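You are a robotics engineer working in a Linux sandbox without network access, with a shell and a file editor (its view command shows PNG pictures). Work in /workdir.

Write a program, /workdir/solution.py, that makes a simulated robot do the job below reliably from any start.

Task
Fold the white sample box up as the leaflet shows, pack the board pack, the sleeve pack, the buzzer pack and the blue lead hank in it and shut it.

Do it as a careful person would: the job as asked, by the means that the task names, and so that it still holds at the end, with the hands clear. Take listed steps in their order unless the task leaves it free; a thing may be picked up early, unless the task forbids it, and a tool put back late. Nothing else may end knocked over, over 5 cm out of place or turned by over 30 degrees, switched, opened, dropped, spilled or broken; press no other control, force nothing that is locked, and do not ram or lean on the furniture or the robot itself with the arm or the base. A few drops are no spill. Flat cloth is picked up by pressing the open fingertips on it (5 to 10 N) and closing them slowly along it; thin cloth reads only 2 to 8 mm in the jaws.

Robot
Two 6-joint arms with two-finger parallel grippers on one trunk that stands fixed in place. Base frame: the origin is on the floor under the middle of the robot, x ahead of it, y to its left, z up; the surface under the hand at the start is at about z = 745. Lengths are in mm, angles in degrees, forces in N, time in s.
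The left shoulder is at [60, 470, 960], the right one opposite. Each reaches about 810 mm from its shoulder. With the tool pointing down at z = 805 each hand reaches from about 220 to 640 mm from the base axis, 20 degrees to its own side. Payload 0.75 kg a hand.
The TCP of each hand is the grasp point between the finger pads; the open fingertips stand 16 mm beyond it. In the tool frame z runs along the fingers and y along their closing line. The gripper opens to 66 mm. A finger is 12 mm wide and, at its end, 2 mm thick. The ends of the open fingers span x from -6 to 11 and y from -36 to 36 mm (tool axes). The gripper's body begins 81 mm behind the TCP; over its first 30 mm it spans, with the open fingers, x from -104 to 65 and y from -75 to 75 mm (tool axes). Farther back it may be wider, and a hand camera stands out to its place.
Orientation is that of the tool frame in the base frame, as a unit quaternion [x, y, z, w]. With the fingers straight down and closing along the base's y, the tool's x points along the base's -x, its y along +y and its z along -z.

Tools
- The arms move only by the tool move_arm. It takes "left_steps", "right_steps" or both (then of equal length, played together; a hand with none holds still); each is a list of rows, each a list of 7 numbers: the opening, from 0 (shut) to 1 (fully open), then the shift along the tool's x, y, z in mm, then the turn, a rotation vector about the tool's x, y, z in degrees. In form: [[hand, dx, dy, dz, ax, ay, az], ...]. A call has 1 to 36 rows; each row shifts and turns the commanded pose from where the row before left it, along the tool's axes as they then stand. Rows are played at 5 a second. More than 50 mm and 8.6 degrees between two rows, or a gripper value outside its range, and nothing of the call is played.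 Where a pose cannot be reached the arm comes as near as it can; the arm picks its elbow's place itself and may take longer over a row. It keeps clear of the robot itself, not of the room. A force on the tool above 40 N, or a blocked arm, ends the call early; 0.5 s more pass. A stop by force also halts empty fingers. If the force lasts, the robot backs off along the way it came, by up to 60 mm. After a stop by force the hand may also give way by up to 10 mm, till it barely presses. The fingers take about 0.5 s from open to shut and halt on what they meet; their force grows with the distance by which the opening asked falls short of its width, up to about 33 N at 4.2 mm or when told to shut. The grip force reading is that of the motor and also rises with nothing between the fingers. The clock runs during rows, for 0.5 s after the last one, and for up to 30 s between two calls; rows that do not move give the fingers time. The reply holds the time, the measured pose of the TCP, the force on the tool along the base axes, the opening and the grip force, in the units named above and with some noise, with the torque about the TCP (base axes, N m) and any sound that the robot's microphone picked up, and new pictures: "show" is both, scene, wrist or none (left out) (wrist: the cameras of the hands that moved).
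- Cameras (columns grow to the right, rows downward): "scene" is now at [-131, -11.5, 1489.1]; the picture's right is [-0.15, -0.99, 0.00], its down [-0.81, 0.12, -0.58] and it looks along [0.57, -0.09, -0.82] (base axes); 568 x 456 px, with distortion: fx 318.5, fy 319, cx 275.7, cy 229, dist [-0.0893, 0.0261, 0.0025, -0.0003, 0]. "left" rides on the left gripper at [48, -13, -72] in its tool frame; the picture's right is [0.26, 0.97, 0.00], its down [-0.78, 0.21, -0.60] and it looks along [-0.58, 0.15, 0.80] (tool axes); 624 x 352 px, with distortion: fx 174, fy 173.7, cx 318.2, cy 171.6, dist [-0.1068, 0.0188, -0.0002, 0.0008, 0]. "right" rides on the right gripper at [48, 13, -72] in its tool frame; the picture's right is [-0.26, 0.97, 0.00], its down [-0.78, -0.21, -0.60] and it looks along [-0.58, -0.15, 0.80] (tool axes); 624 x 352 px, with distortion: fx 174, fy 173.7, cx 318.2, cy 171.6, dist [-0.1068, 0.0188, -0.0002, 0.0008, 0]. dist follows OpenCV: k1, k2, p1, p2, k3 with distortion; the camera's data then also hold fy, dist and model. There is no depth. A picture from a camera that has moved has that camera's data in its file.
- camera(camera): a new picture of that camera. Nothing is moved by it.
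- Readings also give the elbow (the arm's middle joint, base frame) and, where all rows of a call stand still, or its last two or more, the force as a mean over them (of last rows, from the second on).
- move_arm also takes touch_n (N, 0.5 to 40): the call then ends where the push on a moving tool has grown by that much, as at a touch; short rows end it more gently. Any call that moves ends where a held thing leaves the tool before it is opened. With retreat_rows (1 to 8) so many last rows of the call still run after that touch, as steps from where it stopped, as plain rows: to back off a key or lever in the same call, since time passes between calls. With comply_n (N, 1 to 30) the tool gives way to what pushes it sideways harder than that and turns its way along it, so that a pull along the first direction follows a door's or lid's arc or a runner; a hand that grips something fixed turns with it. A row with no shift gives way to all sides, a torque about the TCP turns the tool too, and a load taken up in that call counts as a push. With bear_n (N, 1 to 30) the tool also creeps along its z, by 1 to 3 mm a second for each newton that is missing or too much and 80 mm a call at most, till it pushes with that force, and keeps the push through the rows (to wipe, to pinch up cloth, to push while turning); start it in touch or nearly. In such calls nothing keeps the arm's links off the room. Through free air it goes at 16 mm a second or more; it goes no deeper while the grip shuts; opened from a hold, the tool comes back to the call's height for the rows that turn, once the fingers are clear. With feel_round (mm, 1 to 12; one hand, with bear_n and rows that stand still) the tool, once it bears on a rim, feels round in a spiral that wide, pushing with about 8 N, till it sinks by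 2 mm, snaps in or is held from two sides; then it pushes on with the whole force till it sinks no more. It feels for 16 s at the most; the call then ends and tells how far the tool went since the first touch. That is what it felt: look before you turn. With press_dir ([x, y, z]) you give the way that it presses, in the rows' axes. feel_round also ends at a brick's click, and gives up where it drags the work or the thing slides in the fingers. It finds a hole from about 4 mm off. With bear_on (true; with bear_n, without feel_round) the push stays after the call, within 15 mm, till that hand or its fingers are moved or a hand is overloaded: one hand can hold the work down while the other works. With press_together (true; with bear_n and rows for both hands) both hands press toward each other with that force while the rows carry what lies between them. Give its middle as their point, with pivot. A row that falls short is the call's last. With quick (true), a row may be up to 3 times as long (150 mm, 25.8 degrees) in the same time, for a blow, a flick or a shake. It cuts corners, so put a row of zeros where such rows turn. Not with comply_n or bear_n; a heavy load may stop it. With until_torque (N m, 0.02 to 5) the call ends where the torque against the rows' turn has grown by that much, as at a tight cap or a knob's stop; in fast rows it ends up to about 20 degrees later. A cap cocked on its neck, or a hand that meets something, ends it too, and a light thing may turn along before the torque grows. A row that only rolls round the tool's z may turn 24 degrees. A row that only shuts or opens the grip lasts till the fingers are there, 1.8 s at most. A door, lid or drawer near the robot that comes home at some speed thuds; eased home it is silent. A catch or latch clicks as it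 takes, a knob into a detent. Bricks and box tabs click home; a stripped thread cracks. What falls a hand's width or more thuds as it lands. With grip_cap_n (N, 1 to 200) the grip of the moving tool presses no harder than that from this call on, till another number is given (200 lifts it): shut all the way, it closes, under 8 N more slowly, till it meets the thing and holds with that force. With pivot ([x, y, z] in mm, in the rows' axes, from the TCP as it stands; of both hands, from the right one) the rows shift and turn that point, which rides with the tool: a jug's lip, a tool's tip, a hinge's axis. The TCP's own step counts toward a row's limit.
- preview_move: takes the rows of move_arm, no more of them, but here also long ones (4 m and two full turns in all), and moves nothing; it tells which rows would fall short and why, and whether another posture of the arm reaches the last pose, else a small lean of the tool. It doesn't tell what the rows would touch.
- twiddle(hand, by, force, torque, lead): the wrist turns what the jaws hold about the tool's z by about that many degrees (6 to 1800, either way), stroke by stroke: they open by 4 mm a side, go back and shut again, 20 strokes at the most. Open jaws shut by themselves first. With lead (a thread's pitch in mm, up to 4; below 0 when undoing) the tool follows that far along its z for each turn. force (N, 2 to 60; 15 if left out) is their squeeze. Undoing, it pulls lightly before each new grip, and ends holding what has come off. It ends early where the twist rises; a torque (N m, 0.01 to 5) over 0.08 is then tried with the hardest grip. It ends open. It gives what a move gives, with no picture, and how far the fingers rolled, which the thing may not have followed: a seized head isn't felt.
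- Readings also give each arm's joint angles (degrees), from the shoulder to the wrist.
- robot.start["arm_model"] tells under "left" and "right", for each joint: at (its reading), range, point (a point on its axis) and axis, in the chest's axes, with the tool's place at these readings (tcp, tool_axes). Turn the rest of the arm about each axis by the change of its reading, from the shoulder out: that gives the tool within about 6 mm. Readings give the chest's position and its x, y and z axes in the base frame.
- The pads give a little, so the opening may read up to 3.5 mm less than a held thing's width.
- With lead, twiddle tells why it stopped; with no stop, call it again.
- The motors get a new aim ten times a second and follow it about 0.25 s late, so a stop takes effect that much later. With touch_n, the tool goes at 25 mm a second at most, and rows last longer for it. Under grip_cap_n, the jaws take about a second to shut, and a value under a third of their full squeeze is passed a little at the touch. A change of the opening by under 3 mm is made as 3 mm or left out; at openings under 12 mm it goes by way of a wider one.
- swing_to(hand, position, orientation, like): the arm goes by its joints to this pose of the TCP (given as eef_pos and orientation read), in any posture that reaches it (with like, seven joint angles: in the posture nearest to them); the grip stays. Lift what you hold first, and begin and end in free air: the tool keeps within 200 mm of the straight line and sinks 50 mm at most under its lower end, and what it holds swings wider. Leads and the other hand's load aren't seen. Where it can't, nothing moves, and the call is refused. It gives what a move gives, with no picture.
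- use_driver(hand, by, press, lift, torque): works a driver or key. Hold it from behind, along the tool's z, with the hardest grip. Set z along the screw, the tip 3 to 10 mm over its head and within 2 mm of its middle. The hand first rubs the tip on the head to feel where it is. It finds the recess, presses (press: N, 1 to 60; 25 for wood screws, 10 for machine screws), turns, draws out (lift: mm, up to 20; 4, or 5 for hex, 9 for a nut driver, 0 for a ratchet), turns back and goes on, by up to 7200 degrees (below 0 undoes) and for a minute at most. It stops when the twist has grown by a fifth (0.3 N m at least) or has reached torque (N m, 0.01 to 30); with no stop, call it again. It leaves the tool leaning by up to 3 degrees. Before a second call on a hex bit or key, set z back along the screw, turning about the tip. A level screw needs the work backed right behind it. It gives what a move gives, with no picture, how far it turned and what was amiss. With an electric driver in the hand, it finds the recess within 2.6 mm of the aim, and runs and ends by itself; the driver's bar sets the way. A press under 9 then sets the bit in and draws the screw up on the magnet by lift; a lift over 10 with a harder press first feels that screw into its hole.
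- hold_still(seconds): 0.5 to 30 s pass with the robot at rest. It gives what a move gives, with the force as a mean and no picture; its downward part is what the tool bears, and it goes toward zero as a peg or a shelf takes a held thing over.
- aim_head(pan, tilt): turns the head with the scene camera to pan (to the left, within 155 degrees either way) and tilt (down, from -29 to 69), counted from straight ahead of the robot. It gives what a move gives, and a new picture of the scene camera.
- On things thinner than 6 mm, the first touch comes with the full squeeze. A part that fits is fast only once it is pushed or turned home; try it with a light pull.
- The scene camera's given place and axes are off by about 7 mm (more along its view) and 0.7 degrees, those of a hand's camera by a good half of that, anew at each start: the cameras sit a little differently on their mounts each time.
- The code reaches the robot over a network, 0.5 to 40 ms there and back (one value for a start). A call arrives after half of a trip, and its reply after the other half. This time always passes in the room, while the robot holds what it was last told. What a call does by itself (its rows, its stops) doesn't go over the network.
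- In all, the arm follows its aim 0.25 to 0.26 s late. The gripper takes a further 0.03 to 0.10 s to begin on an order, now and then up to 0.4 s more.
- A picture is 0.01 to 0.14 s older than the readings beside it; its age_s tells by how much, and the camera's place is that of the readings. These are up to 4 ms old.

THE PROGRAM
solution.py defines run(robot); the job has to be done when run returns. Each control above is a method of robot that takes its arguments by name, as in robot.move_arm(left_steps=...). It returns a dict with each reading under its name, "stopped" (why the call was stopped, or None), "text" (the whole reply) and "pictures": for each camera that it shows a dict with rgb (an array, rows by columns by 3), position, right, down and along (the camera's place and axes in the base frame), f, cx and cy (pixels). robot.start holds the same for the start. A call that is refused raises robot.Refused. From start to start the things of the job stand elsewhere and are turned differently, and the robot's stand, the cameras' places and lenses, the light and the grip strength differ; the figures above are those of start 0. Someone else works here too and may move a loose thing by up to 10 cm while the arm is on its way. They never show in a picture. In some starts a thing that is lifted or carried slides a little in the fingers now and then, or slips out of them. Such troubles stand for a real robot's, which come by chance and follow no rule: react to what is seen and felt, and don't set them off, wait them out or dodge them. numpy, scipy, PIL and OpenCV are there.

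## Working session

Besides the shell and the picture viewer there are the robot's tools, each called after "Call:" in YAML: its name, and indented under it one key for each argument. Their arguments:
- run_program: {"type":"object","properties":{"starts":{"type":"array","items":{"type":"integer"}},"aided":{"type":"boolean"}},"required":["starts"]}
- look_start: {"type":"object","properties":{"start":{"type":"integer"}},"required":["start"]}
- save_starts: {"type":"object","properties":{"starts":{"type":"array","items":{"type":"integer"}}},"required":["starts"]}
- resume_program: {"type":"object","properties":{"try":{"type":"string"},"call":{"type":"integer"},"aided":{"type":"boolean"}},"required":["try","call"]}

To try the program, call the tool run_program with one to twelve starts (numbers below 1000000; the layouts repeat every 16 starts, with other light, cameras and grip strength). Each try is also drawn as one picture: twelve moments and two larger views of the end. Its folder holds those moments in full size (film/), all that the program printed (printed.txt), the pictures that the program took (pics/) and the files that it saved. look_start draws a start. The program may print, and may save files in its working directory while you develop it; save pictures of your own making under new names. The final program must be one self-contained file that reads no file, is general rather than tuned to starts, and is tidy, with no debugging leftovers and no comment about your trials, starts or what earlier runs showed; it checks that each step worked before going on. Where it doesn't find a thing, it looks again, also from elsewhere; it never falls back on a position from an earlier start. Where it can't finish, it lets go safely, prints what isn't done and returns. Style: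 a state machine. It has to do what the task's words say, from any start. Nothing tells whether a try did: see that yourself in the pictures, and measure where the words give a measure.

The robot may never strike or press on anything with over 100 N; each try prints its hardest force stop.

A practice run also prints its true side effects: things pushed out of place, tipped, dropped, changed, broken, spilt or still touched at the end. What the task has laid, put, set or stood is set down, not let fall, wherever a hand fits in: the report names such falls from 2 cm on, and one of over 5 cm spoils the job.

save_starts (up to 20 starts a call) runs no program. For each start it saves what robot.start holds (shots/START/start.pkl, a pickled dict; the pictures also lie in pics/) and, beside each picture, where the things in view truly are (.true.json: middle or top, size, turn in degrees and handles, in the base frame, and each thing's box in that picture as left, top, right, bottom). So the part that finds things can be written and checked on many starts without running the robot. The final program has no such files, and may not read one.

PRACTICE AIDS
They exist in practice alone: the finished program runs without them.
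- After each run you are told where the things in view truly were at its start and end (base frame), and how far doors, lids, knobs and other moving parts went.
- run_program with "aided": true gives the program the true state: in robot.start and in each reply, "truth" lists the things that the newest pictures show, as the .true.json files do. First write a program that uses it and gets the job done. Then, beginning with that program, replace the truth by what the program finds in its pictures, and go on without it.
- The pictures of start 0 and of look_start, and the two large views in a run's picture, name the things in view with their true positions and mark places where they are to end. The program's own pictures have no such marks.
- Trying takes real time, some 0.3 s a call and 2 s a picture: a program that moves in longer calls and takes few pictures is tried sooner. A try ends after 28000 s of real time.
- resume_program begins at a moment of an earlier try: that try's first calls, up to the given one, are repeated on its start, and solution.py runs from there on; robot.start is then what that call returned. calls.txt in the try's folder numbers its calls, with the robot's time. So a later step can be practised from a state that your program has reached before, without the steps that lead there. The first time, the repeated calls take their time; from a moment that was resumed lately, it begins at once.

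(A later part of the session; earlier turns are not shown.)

View /tmp/o.png

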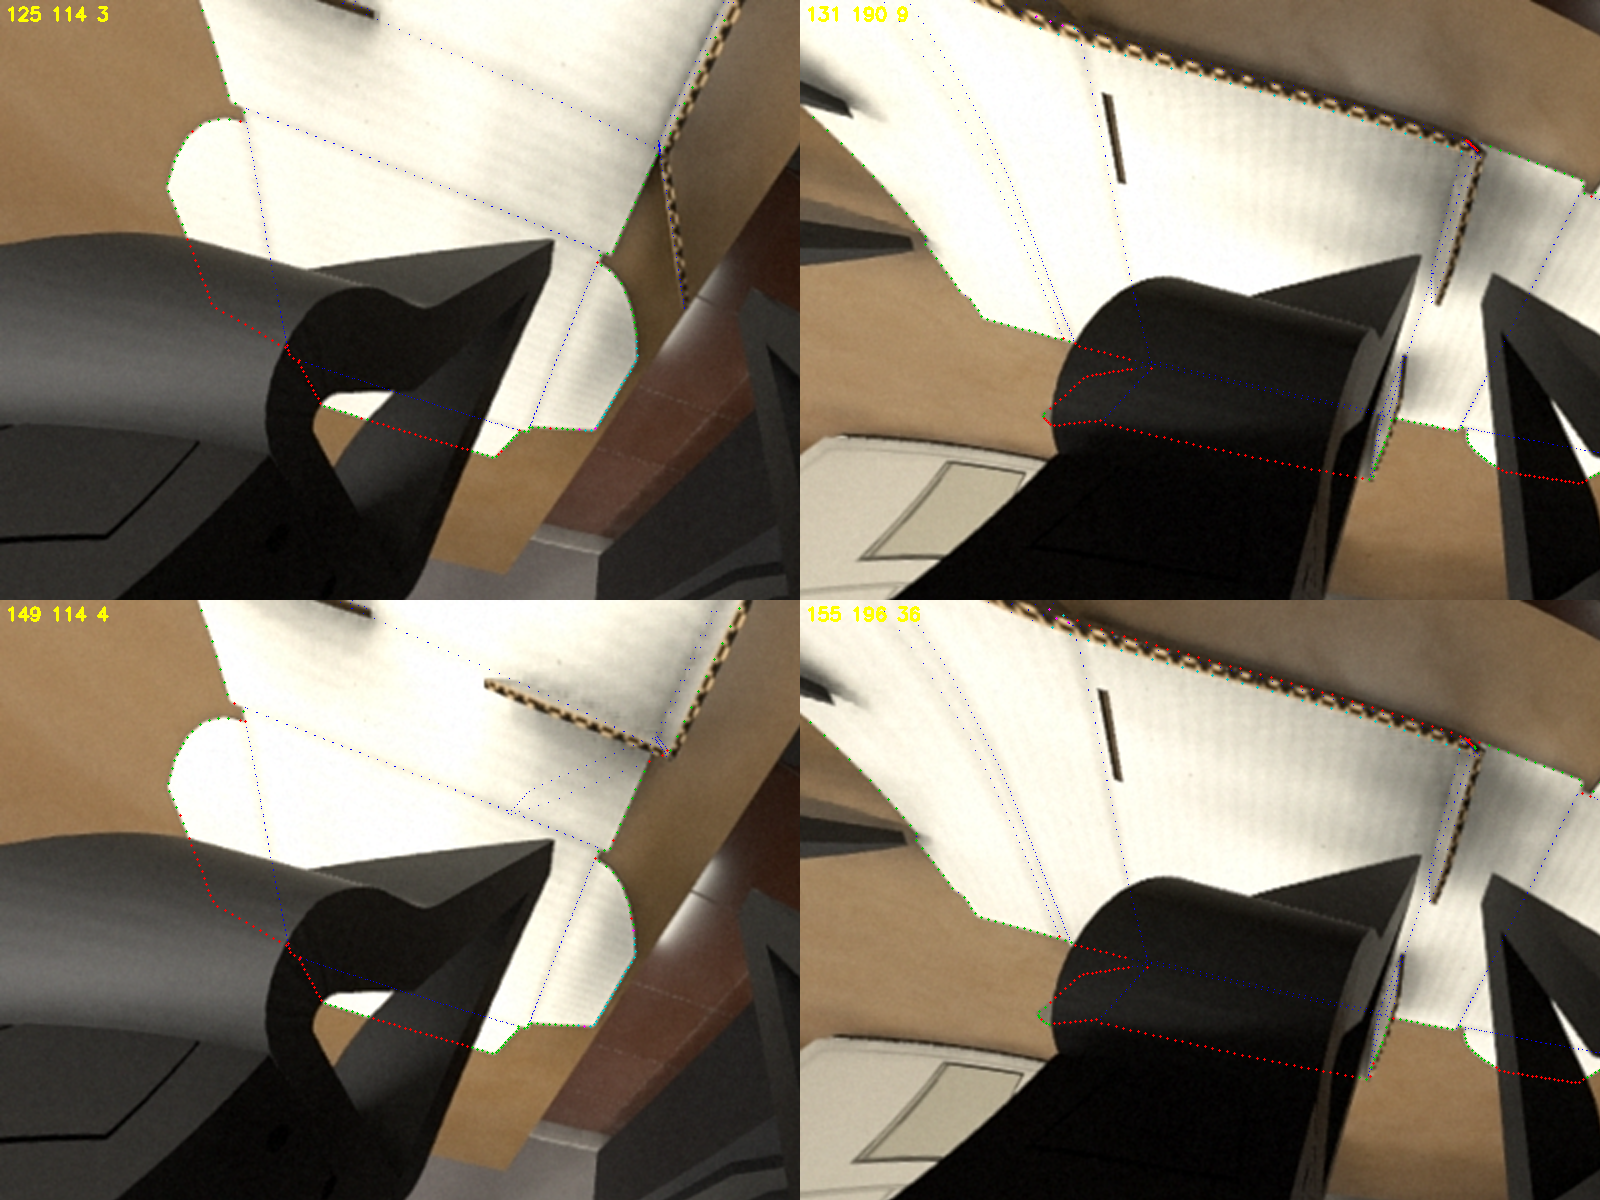

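```bash
cd /workdir && ls && wc -l src/* && cat src/head.txt && cat src/a_base.py
```

```text
__pycache__
build.py
dev
dry.py
mont.py
pics
runs
shots
show.py
solution.py
src
src_old
start0
v
  117 src/a_base.py
  488 src/b_model.py
  220 src/c_motion.py
  250 src/d_bench.py
  615 src/e_job.py
    5 src/head.txt
   44 src/z_run.py
 1739 total
"""Fold the sample box as its leaflet shows, pack the four packs in it and shut it.

The job is a state machine (class Job). The box is modelled as hinged panels, whose outline is fitted to the
pictures; the same fit calibrates the arms and cameras at the start.
"""
import contextlib
import copy
from collections import Counter, namedtuple

import numpy as np
import cv2
from scipy.ndimage import map_coordinates
from scipy.spatial.transform import Rotation

rad, deg, norm = np.radians, np.degrees, np.linalg.norm
TABLE = 745.0


class Trouble(Exception):
    """A step did not come off."""


# ---------------------------------------------------------------- geometry

def V(*a):
    return np.array(a, float)


EX, EY, EZ = np.eye(3)


def unit(v):
    return np.asarray(v, float) / norm(v)


def turn(v):
    """Rotation matrix of a rotation vector."""
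    return cv2.Rodrigues(np.asarray(v, float))[0]


def rotvec(R):
    return Rotation.from_matrix(R).as_rotvec()


def ry(a):
    c, s = np.cos(a), np.sin(a)
    return np.array([[c, 0, s], [0, 1, 0], [-s, 0, c]])


def rz(a):
    c, s = np.cos(a), np.sin(a)
    return np.array([[c, -s, 0], [s, c, 0], [0, 0, 1]])


def wrap(a):
    return (a + np.pi) % (2 * np.pi) - np.pi


def tool(z, x=None, y=None):
    """Tool axes with the fingers along z and the x or y axis as near as may be to the one given."""
    z = unit(z)
    x = unit(np.cross(y, z)) if x is None else unit(V(*x) - z * (z @ x))
    return np.c_[x, np.cross(z, x), z]


DOWN = tool(-EZ, x=-EX)

# ---------------------------------------------------------------- arm kinematics

SIDE = {'left': 1, 'right': -1}
UPPER, CRANK, FORE, HAND = np.hypot(300, 60), np.arctan2(60, 300), 300.0, 199.7
LOW = rad([-173, -102, 6, -172, -103, -172])
HIGH = rad([173, 68, 170, 172, 124, 172])


def shoulder(hand):
    return V(60, 470 * SIDE[hand], 960)


def chain(hand, q):
    """TCP, tool axes, and a point and the direction of each joint's axis."""
    s, o = SIDE[hand], shoulder(hand)
    R0 = rz(-s * q[0])
    elbow = o + (R0 @ ry(q[1] + CRANK))[:, 2] * UPPER
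    R1 = R0 @ ry(q[1] + q[2])
    wrist = elbow + R1[:, 2] * FORE
    R2 = R1 @ rz(-s * q[3])
    R = R2 @ ry(q[4]) @ rz(-s * q[5])
    points = np.array([o, o, elbow, wrist, wrist, wrist])
    axes = np.array([-s * EZ, R0[:, 1], R0[:, 1], -s * R1[:, 2], R2[:, 1], -s * R[:, 2]])
    return wrist + R[:, 2] * HAND, R, points, axes


def forward(hand, q):
    return chain(hand, q)[:2]


def inverse(hand, p, R, near=None):
    """The joint angles for a pose (nearest to `near`, else with the wrist bent down), or None if it is too far off."""
    s = SIDE[hand]
    w = p - R[:, 2] * HAND - shoulder(hand)
    r = np.hypot(w[0], w[1])
    d = np.hypot(r, w[2])
    if not 50 < d < UPPER + FORE - 0.5:
        return None
    az, slope = np.arctan2(w[1], w[0]), np.arctan2(r, w[2])
    q1 = slope - np.arccos((UPPER ** 2 + d * d - FORE ** 2) / (2 * UPPER * d)) - CRANK
    q2 = slope + np.arccos((FORE ** 2 + d * d - UPPER ** 2) / (2 * FORE * d)) - q1
    M = (rz(az) @ ry(q1 + q2)).T @ R
    q4 = np.arccos(np.clip(M[2, 2], -1, 1))
    q3, q5 = np.arctan2(M[1, 2], M[0, 2]), np.arctan2(M[2, 1], -M[2, 0])
    both = [V(-s * az, q1, q2, wrap(-s * q3 + k * np.pi), (1 - 2 * k) * q4, wrap(-s * q5 + k * np.pi))
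            for k in (0, 1)]
    return both[0] if near is None else min(both, key=lambda q: np.abs(q - near).sum())


def read_joints(reply, hand):
    q = rad(np.delete(np.array(reply[hand + '_joint angles'], float), 2))
    R = Rotation.from_quat(reply[hand + '_orientation']).as_matrix()
    finer = inverse(hand, V(*reply[hand + '_eef_pos']), R, q)
    return finer if finer is not None and np.abs(finer - q).max() < rad(0.3) else q
```

```bash
cd /workdir && cat src/b_model.py
```

```text
# ---------------------------------------------------------------- the box

CARD = 3.0


def both_halves(half):
    half = np.array(half, float)
    return np.r_[half, half[::-1] * [-1, 1]]


def make_panels():
    """name: (parent, point of the crease, its axis, outline), on the flat blank.

    The blank's origin is the middle of its floor, its x points to the right side, its y to the lid.
    """
    panels = {
        'floor': (None, None, None, both_halves([(86.5, -79), (86.5, 79)])),
        'front': ('floor', (0, -79), -EX, both_halves([(86.7, -130.2), (86.7, -79)])),
        'top': ('front', (0, -130.2), -EX, both_halves([(84.2, -136.9), (84.2, -130.2)])),
        'inner': ('top', (0, -136.9), -EX, both_halves(
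            [(30, -187.5), (31, -190.5), (64, -190.5), (65, -187.5), (81.5, -187.5), (84.2, -136.9)])),
        'back': ('floor', (0, 79), EX, both_halves([(86.7, 79), (86.7, 130.2)])),
        'lid': ('back', (0, 130.2), EX, both_halves([(82, 130.2), (82, 278.2)])),
        'flap': ('lid', (0, 278.2), EX, both_halves([(77, 278.2), (66, 320.4)])),
    }
    side = np.array([(86.5, -75.8), (138, -75.8), (138, 75.8), (86.5, 75.8)])
    wing = np.array([(82, 136.3), (91, 138.3), (99, 143.4), (107, 152), (116, 165.5), (125, 183), (125, 254.8),
                     (82, 271.5)])
    for s, name in ((1, 'right'), (-1, 'left')):
        panels[name + ' side'] = ('floor', (86.5 * s, 0), -s * EY, (side * [s, 1])[::s])
        for e, end, far in ((1, 'back', 134.3), (-1, 'front', 136.6)):
            ear = np.array([(90, 75.8), (136, 75.8), (136, far - 20.3), (126, far), (90, far)])
            panels[f'{name} {end} ear'] = (name + ' side', (0, 75.8 * e), e * EX, (ear * [s, e])[::s * e])
        panels[name + ' wing'] = ('lid', (82 * s, 0), -s * EY, (wing * [s, 1])[::s])
    return panels


PANELS = make_panels()
NUMBER = {name: k for k, name in enumerate(PANELS)}
CREASES = list(PANELS)[1:]


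def outline_points(step=4.0):
    """Points along all panels' outlines: panel number, place, and the way the outline runs there."""
    rows = []
    for k, panel in enumerate(PANELS.values()):
        for a, b in zip(panel[3], np.roll(panel[3], -1, 0)):
            n = max(1, int(norm(b - a) / step))
            rows += [(k, *(a + (b - a) * (i + 0.5) / n), *unit(b - a), norm(b - a)) for i in range(n)]
    rows = np.array(rows)
    zero = np.zeros(len(rows))
    return rows[:, 0].astype(int), np.c_[rows[:, 1:3], zero], np.c_[rows[:, 3:5], zero], rows[:, 5] > 6


def blank_map():
    """The flat blank in cells of half a millimetre, each with its panel's number or -1."""
    cells = np.full((1100, 600), -1, np.int16)
    for k, panel in enumerate(PANELS.values()):
        cv2.fillPoly(cells, [np.round(2 * (panel[3] + BLANK_ORIGIN)).astype(np.int32)], k)
    return cells


RIM_PANEL, RIM, RIM_WAY, RIM_LONG = outline_points()
BLANK_ORIGIN = V(150, 200)
BLANK = blank_map()


def panel_frames(place, angles):
    """For each panel the R and t that take its middle plane from the flat blank into the base frame."""
    R, t = [turn(V(place[4], place[5], 0)) @ rz(place[2])], [V(place[0], place[1], TABLE + CARD / 2 + place[3])]
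    for name, angle in zip(CREASES, angles):
        parent, point, axis, _ = PANELS[name]
        k, Q, c = NUMBER[parent], turn(axis * angle), V(*point, 0)
        R.append(R[k] @ Q)
        t.append(t[k] + R[k] @ (c - Q @ c))
    return np.array(R), np.array(t)


def first_hit(R, t, eye, rays):
    """The number of the panel that each ray from an eye meets first, or -1."""
    start, way = np.einsum('kj,kji->ki', eye - t, R)[:, None], rays @ R
    depth = (np.sign(start[..., 2]) * CARD / 2 - start[..., 2]) / (way[..., 2] + 1e-12)
    cell = 2 * (start[..., :2] + depth[..., None] * way[..., :2] + BLANK_ORIGIN)
    u, v = np.moveaxis(np.round(cell.clip(0, (599, 1099))).astype(int), -1, 0)
    hit = (BLANK[v, u] == np.arange(len(R))[:, None]) & (depth > 0)
    return np.where(hit.any(0), np.where(hit, depth, np.inf).argmin(0), -1)


# ---------------------------------------------------------------- pictures

def grid(low, high, cell, height=0.0):
    xs, ys = np.arange(low[0], high[0], cell), np.arange(low[1], high[1], cell)
    return np.stack(np.meshgrid(xs, ys, [TABLE + height], indexing='ij'), -1)[:, :, 0]


def cast(eye, points, height=0.0):
    """Where the lines from an eye through points meet a level plane."""
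    d = points - eye
    return (eye + d * (TABLE + height - eye[2]) / np.minimum(d[:, 2:], -10))[:, :2]


class View:
    """A picture, with the camera's pose as the robot reads it. Colours are relative to the table's."""

    def __init__(self, name, picture, q=None):
        self.name, self.q = name, q
        self.rgb = np.asarray(picture['rgb'])
        self.height, self.width = self.rgb.shape[:2]
        self.place = V(*picture['position'])
        u, _, vt = np.linalg.svd(np.c_[picture['right'], picture['down'], picture['along']])
        self.axes = u @ vt
        self.focal = V(picture['f'], picture.get('fy', picture['f']))
        self.centre = V(picture['cx'], picture['cy'])
        self.dist = V(*picture.get('dist', np.zeros(5)))
        self.image = cv2.GaussianBlur(self.rgb.astype(np.float32), (0, 0), 0.7)
        c = self.sample((self.place, self.axes), grid((280, -300), (560, 560), 8)).reshape(-1, 3)
        brown = c[(tint(c) < -0.22) & (c[:, 1] > 50)]
        self.image /= np.median(brown, 0) if len(brown) > 30 else V(160, 130, 95)

    def project(self, pose, points):
        c = (points - pose[0]) @ pose[1]
        z = np.maximum(c[..., 2], 0.3 * np.hypot(c[..., 0], c[..., 1]) + 1e-6)
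        x, y = c[..., 0] / z, c[..., 1] / z
        k1, k2, p1, p2, k3 = self.dist
        r2 = x * x + y * y
        g = 1 + r2 * (k1 + r2 * (k2 + r2 * k3))
        u = x * g + 2 * p1 * x * y + p2 * (r2 + 2 * x * x)
        v = y * g + p1 * (r2 + 2 * y * y) + 2 * p2 * x * y
        return np.stack([u, v], -1) * self.focal + self.centre

    def sees(self, pose, points):
        uv, d = self.project(pose, points), points - pose[0]
        return ((uv > 3).all(-1) & (uv < [self.width - 4, self.height - 4]).all(-1)
                & (d @ pose[1][:, 2] > 0.42 * norm(d, axis=-1)))

    def colours(self, uv):
        return np.stack([map_coordinates(self.image[..., k], [uv[..., 1], uv[..., 0]], order=1, mode='nearest')
                         for k in range(3)], -1)

    def sample(self, pose, points):
        """The colours at points in space; black where they are out of view."""
        return self.colours(self.project(pose, points)) * self.sees(pose, points)[..., None]


def ramp(value, start, full):
    return np.clip((value - start) / (full - start), 0, 1).astype(np.float32)


def tint(c):
    return np.log((c[..., 2] + 0.05) / (c[..., 0] + 0.05))


def whiteness(c):
    return c[..., 2] - 0.8 * c[..., 0]


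def is_table(c):
    return (np.abs(tint(c)) < 0.18) & (c[..., 1] > 0.45) & (c[..., 0] < 1.18 * c[..., 1])


def is_card(c):
    return (tint(c) > 0.2) & (c[..., 1] > 0.9)


def correlate(image, kernel):
    return cv2.filter2D(image, -1, kernel.astype(np.float32), borderType=cv2.BORDER_CONSTANT)


# ---------------------------------------------------------------- what is known of arms, cameras and box

CAMERAS = 'scene', 'left', 'right'

# A normal points from light to dark, and is a pixel long or a millimetre, whichever is more.
Contour = namedtuple('Contour', 'pick face uv normal shade')


class Fit(namedtuple('Fit', 'x cov good bad')):
    """A belief after a view, and how many points of the box's outline bear it out or belie it."""

    @property
    def merit(self):
        return self.good - 1.5 * self.bad

    @property
    def sound(self):
        return self.good >= 30 and self.bad < 0.3 * self.good


class Belief:
    """A Gaussian over the joints' reading errors, the cameras' mounts, the box's place and its creases.

    It is refined by fitting the box's outline to pictures.
    """

    def __init__(self):
        spreads = {'box': [30, 30, rad(10), 0.3, 1e-4, 1e-4], 'creases': [1e-4] * len(CREASES),
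                   'scene mount': [6] * 3 + [rad(0.7)] * 3}
        for hand in SIDE:
            spreads[hand + ' joints'] = rad([1, 0.6, 0.6, 3, 1.5, 2])
            spreads[hand + ' mount'] = [3.5] * 3 + [rad(0.35)] * 3
        for camera in CAMERAS:
            spreads[camera + ' glare'] = [0.3]
            spreads[camera + ' jitter'] = V(0.4, 0.4, 0.4, *rad([0.1] * 3))
        self.at, n = {}, 0
        for key, s in spreads.items():
            self.at[key] = np.arange(n, n + len(s))
            n += len(s)
        self.at['place'] = self.at['box'][:3]
        self.spreads, self.backdrop = spreads, (-1e6, 1e6)
        self.x, self.creep, self.cov = np.zeros(n), np.zeros(n), np.zeros((n, n))
        self.forget()

    def __getitem__(self, key):
        return self.x[self.at[key]]

    def suppose(self, index, value, spread):
        """Forget some entries and start them anew."""
        self.x[index] = value
        self.cov[index, :] = self.cov[:, index] = 0
        self.cov[index, index] = np.square(spread)

    def forget(self):
        """Start anew, with no more than a rough idea of where the flat blank lies."""
        self.calibrated = False
        for key, spread in self.spreads.items():
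            self.suppose(self.at[key], self[key] if key == 'box' else 0, spread)

    def loosen(self, mm):
        """Allow for the box having moved by about this much, and for its free creases having crept."""
        self.creep[self.at['place']] = mm, mm, mm / 150
        self.cov += np.diag(self.creep ** 2)

    def freeze(self):
        """Take the arms' and cameras' errors as known. What is left of them is put down to each picture's jitter."""
        self.calibrated = True
        for key in self.at:
            if key.endswith(('joints', 'mount')):
                self.suppose(self.at[key], self[key], 1e-4)

    def crease(self, name):
        return self.at['creases'][CREASES.index(name)]

    def angle(self, name):
        return deg(self.x[self.crease(name)])

    def bend(self, name, angle, spread=0.005):
        self.suppose(self.crease(name), rad(angle), rad(spread))
        self.creep[self.crease(name)] = rad(spread) / 3

    def bent(self, angles):
        """A guess with other angles at some creases."""
        x = self.x.copy()
        for name, angle in angles.items():
            x[self.crease(name)] = rad(angle)
        return x

    def frames(self, x=None):
        x = self.x if x is None else x
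        return panel_frames(x[self.at['box']], x[self.at['creases']])

    def camera(self, view, x=None):
        """Where a view's camera truly was."""
        x = self.x if x is None else x
        p, R = view.place, view.axes
        if view.q is not None:
            p0, R0 = forward(view.name, view.q)
            p1, R1 = forward(view.name, view.q + x[self.at[view.name + ' joints']])
            p, R = p1 + R1 @ R0.T @ (p - p0), R1 @ R0.T @ R
        m = x[self.at[view.name + ' mount']] + x[self.at[view.name + ' jitter']]
        return p + R @ m[:3], R @ turn(m[3:])

    def rim(self, x=None, pick=slice(None), face=1):
        """Outline points on the panels' inner (1) or outer (-1) face."""
        (R, t), k = self.frames(x), RIM_PANEL[pick]
        return np.einsum('nij,nj->ni', R[k], RIM[pick] + np.multiply.outer(face, EZ * CARD / 2)) + t[k]

    @staticmethod
    def fill(outlines, shape):
        mask = np.zeros(shape, np.uint8)
        for k in range(len(PANELS)):
            cv2.fillPoly(mask, [np.round(outlines[RIM_PANEL == k].clip(-3000, 3000) * 8).astype(np.int32)], 1, shift=3)
        return cv2.morphologyEx(mask, cv2.MORPH_CLOSE, np.ones((5, 5), np.uint8))

    def shadow(self, view, height=0.0):
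        """The box's outlines, cast from a view's camera on a level plane."""
        return cast(self.camera(view)[0], self.rim(), height)

    def cover(self, view, points, margin):
        """Where on a level grid of points the box shows in a view."""
        cell = points[1, 0, 0] - points[0, 0, 0]
        outlines = (self.shadow(view, points[0, 0, 2] - TABLE) - points[0, 0, :2]) / cell
        size = int(margin / cell) * 2 + 1
        return cv2.dilate(self.fill(outlines[:, ::-1], points.shape[:2]), np.ones((size, size), np.uint8))

    def contour(self, view, x):
        """The outline points at which a view should show lit card beside the table or a shaded wall."""
        pose, (R, t) = self.camera(view, x), self.frames(x)
        faces = np.sign(np.einsum('ki,ki->k', R[:, :, 2], pose[0] - t))
        lit = np.append((faces > 0) | (faces * R[:, 2, 2] > 0.35), False)
        face = faces[RIM_PANEL]
        points = self.rim(x, face=face)
        pick = np.flatnonzero(RIM_LONG & view.sees(pose, points))
        face, points, k = face[pick], points[pick], RIM_PANEL[pick]
        rays, way = points - pose[0], np.einsum('nij,nj->ni', R[k], RIM_WAY[pick])
        out = np.cross(rays, way) * face[:, None]
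        pixel = rays @ pose[1][:, 2] / view.focal[0]
        out *= (np.maximum(pixel, 1) / (norm(out, axis=1) + 1e-9))[:, None]
        own, inner, near, far = (first_hit(R, t, pose[0], rays + steps * out) for steps in (-0.7, -2.5, 2.5, 5))
        behind, open_air = cast(pose[0], points)[:, 0], (near < 0) & (far < 0)
        keep = ((own == k) & (lit[inner] == lit[k]) & (lit[near] != lit[k]) & (lit[far] != lit[k])
                & (~open_air | (behind < self.backdrop[1])))
        cut_shows = (np.cross(way, R[k, :, 2]) * rays).sum(1) < 0
        face = np.where(~lit[k] & cut_shows, -face, face)[keep]
        points = self.rim(x, pick[keep], face)
        uv = view.project(pose, points)
        along = view.project(pose, points + 0.5 * way[keep]) - uv
        length = (faces * np.where(lit[:-1], 1, -1))[k[keep]] / np.minimum(pixel[keep], 1)
        normal = np.c_[-along[:, 1], along[:, 0]] * (length / (norm(along, axis=1) + 1e-9))[:, None]
        return Contour(pick[keep], face, uv, normal, (~open_air | (behind < self.backdrop[0]))[keep])

    def slopes(self, view, x, free, contour):
        """How far each contour point moves along its normal with each free entry."""
        def pixels(y):
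            uv = view.project(self.camera(view, y), self.rim(y, contour.pick, contour.face))
            return (uv * contour.normal).sum(1) / (contour.normal ** 2).sum(1) + y[self.at[view.name + ' glare'][0]]
        base, J = pixels(x), np.zeros((len(contour.pick), len(x)))
        for i in free:
            y = x.copy()
            y[i] += 1e-4
            J[:, i] = (pixels(y) - base) / 1e-4
        return J

    @staticmethod
    def find_edges(view, contour, reach):
        """Along each normal, how far off the step from lit card to table or shade lies, and whether there is one."""
        s = np.arange(-reach - 3.5, reach + 3.6, 0.5)
        c = view.colours(contour.uv[:, None] + s[None, :, None] * contour.normal[:, None])
        step = whiteness(c[:, 5:-9]) - whiteness(c[:, 9:-5])
        inside, outside = c[:, :-14], c[:, 14:]
        browner = (tint(outside) < np.minimum(0.3, tint(inside) - 0.15)) & (outside[..., 1] > 0.12)
        greyer = contour.shade[:, None] & (outside[..., 1] > 0.65) & (outside[..., 1] < 0.8 * inside[..., 1])
        fits = (browner | greyer) & (tint(inside) > 0.1) & (inside[..., 1] > 0.6)
        score = step * fits / (1 + (s[7:-7] / (reach + 1)) ** 2)
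        i, k = np.arange(len(c)), score.argmax(1).clip(1, step.shape[1] - 2)
        a, b, d = step[i, k - 1], step[i, k], step[i, k + 1]
        found = (score[i, k] > 0.06) & (b >= a) & (b >= d)
        return s[k + 7] + 0.25 * (a - d) / np.minimum(a - 2 * b + d, -1e-9), found

    def fit(self, view, guess=None, reaches=(16, 16, 8, 8, 4, 4, 2.5, 2.5)):
        """The belief after a view, starting from its own mean or from another guess."""
        x = mean = self.x if guess is None else guess
        fit = Fit(x, self.cov, 0, 0)
        keys = ['box', 'creases'] + [k for k in self.at if k.startswith(view.name)]
        free = [i for k in keys for i in self.at[k] if self.cov[i, i] > 1e-7]
        prior = np.linalg.inv(self.cov)
        for reach in reaches:
            contour = self.contour(view, x)
            if len(contour.pick) < 5:
                break
            off, found = self.find_edges(view, contour, reach)
            off = off - x[self.at[view.name + ' glare'][0]]
            J = self.slopes(view, x, free, contour)
            scale, dx = max(0.5, reach / 5), np.zeros(len(x))
            for _ in range(5):
                w = found / (1 + ((off - J @ dx) / scale) ** 2) ** (2 if reach < 5 else 1) / (2 * scale) ** 2
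                cov = np.linalg.inv(prior + J.T @ (J * w[:, None]))
                dx = cov @ (J.T @ (w * off) + prior @ (mean - x))
            x = x + dx
            good = found & (np.abs(off - J @ dx) < 1.2)
            inside, outside = (view.colours(contour.uv + steps * contour.normal) for steps in (-2, 3))
            bad = (is_table(inside) | is_card(outside)) & ~contour.shade
            fit = Fit(x, cov, int(good.sum()), int((bad & ~good).sum()))
        return fit

    def best_fit(self, view, guesses):
        """The best of the fits from several guesses at the creases; the first stands unless another is clearly better."""
        fits = [self.fit(view, self.bent(guess)) for guess in guesses]
        return max(fits, key=lambda fit: fit.merit + 12 * (fit is fits[0]))

    def search(self, view, turns, cell=4.0):
        """The box's place, turned by one of `turns`, where the view shows its shape best."""
        points = grid((150, -400), (720, 720), cell)
        c = view.sample(self.camera(view), points)
        white = ramp(whiteness(c), 0.3, 0.6) * (c[..., 1] > 0.8) - is_table(c)
        outlines, half, best = self.shadow(view) - self['place'][:2], int(380 / cell), (-np.inf,)
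        for angle in turns:
            inside = self.fill((outlines @ rz(angle)[:2, :2].T / cell + half)[:, ::-1], (2 * half + 1,) * 2)
            band = np.ones((11, 11), np.uint8)
            score = correlate(white, 2.0 * inside - cv2.dilate(inside, band) - 0.8 * cv2.erode(inside, band))
            best = max(best, (score.max(), *points.reshape(-1, 3)[score.argmax(), :2], angle))
        return V(best[1], best[2], wrap(self['place'][2] + best[3]))

    def adopt(self, fit):
        self.x, self.cov = fit.x.copy(), (fit.cov + fit.cov.T) / 2
        for camera in CAMERAS:
            key = camera + ' jitter'
            self.suppose(self.at[key], 0, self.spreads[key] * (2.5 if self.calibrated and camera in SIDE else 1))


# ---------------------------------------------------------------- the table and the packs

Pack = namedtuple('Pack', 'name length width height labelled')
Spot = namedtuple('Spot', 'point yaw')
BOARD, SLEEVE, BUZZER, HANK = PACKS = (
    Pack('board pack', 66, 42, 20, True), Pack('sleeve pack', 56, 40, 18, True),
    Pack('buzzer pack', 58, 36, 18, True), Pack('blue lead hank', 66, 36, 20, False))


def colour_on_table(pack, c):
    """How like a pack's own colour (pink, black, orange or blue) some colours are."""
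    r, g, b = np.moveaxis(np.log(c + 0.05), -1, 0)
    return {BOARD: ramp(r + 0.7 * b - 1.7 * g, 0.08, 0.3) * ramp(b - g, -0.1, 0.1),
            SLEEVE: ramp(c[..., 0], 0.8, 0.45) * ramp(b - r, 0.05, 0.2),
            BUZZER: ramp(r - b, 0.12, 0.45),
            HANK: ramp(b - r, 0.15, 0.9) * ramp(c[..., 0], 1.15, 0.8) * ramp(c[..., 2], 0.45, 0.8)}[pack]


def colour_on_card(pack, c, floor):
    """The same in the box's shade, judged against colours from its floor."""
    low, high = np.percentile(floor[:, 1], [55, 85])
    white = np.median(floor[(floor[:, 1] >= low) & (floor[:, 1] <= high)], 0)
    r, g, b = np.moveaxis(np.log((c + 0.03) / (white + 0.03)), -1, 0)
    return {BOARD: ramp(r + 0.7 * b - 1.7 * g, 0.15, 0.45) * ramp(b - g, -0.1, 0.1),
            SLEEVE: ramp(g, -0.4, -1) * ramp(np.abs(r - b), 0.5, 0.25),
            BUZZER: ramp(r - b, 0.4, 1) * ramp(g - b, 0, 0.3),
            HANK: ramp(b - r, 0.15, 0.6)}[pack] * (c[..., 1] > 0)


def stencils(pack, cell, blur):
    """For each yaw, the weights that average over a pack's face, over its rim, and over a wider band round its face."""
    reach = np.arange(-int(52 / cell), int(52 / cell) + 1) * cell
    x, y = np.meshgrid(reach, reach, indexing='ij')
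    for yaw in rad(np.arange(0, 180, 3 * cell)):
        out = np.maximum(np.abs(x * np.cos(yaw) + y * np.sin(yaw)) - pack.length / 2,
                         np.abs(y * np.cos(yaw) - x * np.sin(yaw)) - pack.width / 2)
        face = ramp(out, cell / 2 - 2.5, -cell / 2 - 2.5)
        rim, band = (ramp(out, end + cell / 2, end - cell / 2) - face for end in (blur, 8))
        yield face / face.sum(), rim / rim.sum(), band / band.sum()


def best_spot(scores, least, points, base, taken):
    """The best of the scores for each yaw and point, away from points that are taken; None if it is too low."""
    for point in taken:
        scores = scores * (norm(points[..., :2] - point[:2], axis=-1) > 33)
    k, i, j = np.unravel_index(scores.argmax(), scores.shape)
    return Spot(V(*points[i, j, :2], TABLE + base), np.pi * k / len(scores)) if scores[k, i, j] > least else None


def find_on_table(belief, view, pack, low, high, cell, taken=()):
    """Where a pack shows best on the table between two corners: a white label in a coloured rim, or a blue patch."""
    points = grid(V(*low) - 50, V(*high) + 50, cell, pack.height * (1 if pack.labelled else 0.7))
    c = view.sample(belief.camera(view), points)
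    colour, white = colour_on_table(pack, c), ramp(c[..., 1], 1.05, 1.45)
    shapes, rims = [], []
    for face, rim, band in stencils(pack, cell, 2):
        shapes.append(correlate(white, face - rim) if pack.labelled else correlate(colour, face - band))
        rims.append(correlate(colour, band - face) if pack.labelled else np.ones_like(colour))
    peaks = shapes == cv2.dilate(np.max(shapes, 0), np.ones((int(15 / cell) * 2 + 1,) * 2, np.uint8))
    allowed = ((points[..., :2] >= low) & (points[..., :2] <= high)).all(-1) & (belief.cover(view, points, 10) == 0)
    return best_spot(shapes * ramp(np.array(rims), 0, 0.2) ** 0.5 * peaks * allowed, 0.2, points, 0, taken)


def find_in_box(belief, view, pack, taken=(), cell=1.5):
    """Where a pack shows best on the box's floor: a thin coloured rim, or a blue patch."""
    pose, middle = belief.camera(view), belief['place'][:2]
    points = grid(middle - 120, middle + 120, cell, CARD + pack.height * (1 if pack.labelled else 0.7))
    floor = view.sample(pose, grid(middle - 65, middle + 65, 4, CARD)).reshape(-1, 3)
    colour = colour_on_card(pack, view.sample(pose, points), floor)
    thin = cv2.morphologyEx(colour, cv2.MORPH_TOPHAT, np.ones((int(14 / cell),) * 2, np.uint8))
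    scores = [correlate(thin, rim - face) if pack.labelled else correlate(colour, face - band)
              for face, rim, band in stencils(pack, cell, 0.5)]
    return best_spot(scores * (np.abs(points[..., :2] - middle) < 70).all(-1), 0.28, points, CARD, taken)


def find_table(belief, view, cell=4.0):
    """The table's near edge and right edge, and the foot of what stands behind the blank."""
    points = grid((150, -600), (850, 560), cell)
    card = belief.cover(view, points, 8)
    top = is_table(view.sample(belief.camera(view), points)) | card
    _, parts = cv2.connectedComponents(cv2.morphologyEx(top, cv2.MORPH_OPEN, np.ones((3, 3), np.uint8)))
    top = parts == np.bincount(parts[card > 0]).argmax()
    x, y = np.where(top, points[..., 0], np.nan), np.where(top, points[..., 1], np.nan)
    xs, ys = points[:, 0, 0], points[0, :, 1]
    near = np.median(np.fmin.reduce(x[:, (ys > -250) & (ys < 300)], 0, initial=xs[-1]))
    right = np.median(np.fmin.reduce(y[(xs > near + 20) & (xs < near + 250)], 1, initial=0))
    foot = np.percentile(np.fmax.reduce(x[:, (ys > 0) & (ys < 450)], 0, initial=xs[0]), 20)
    return near, right, foot
```

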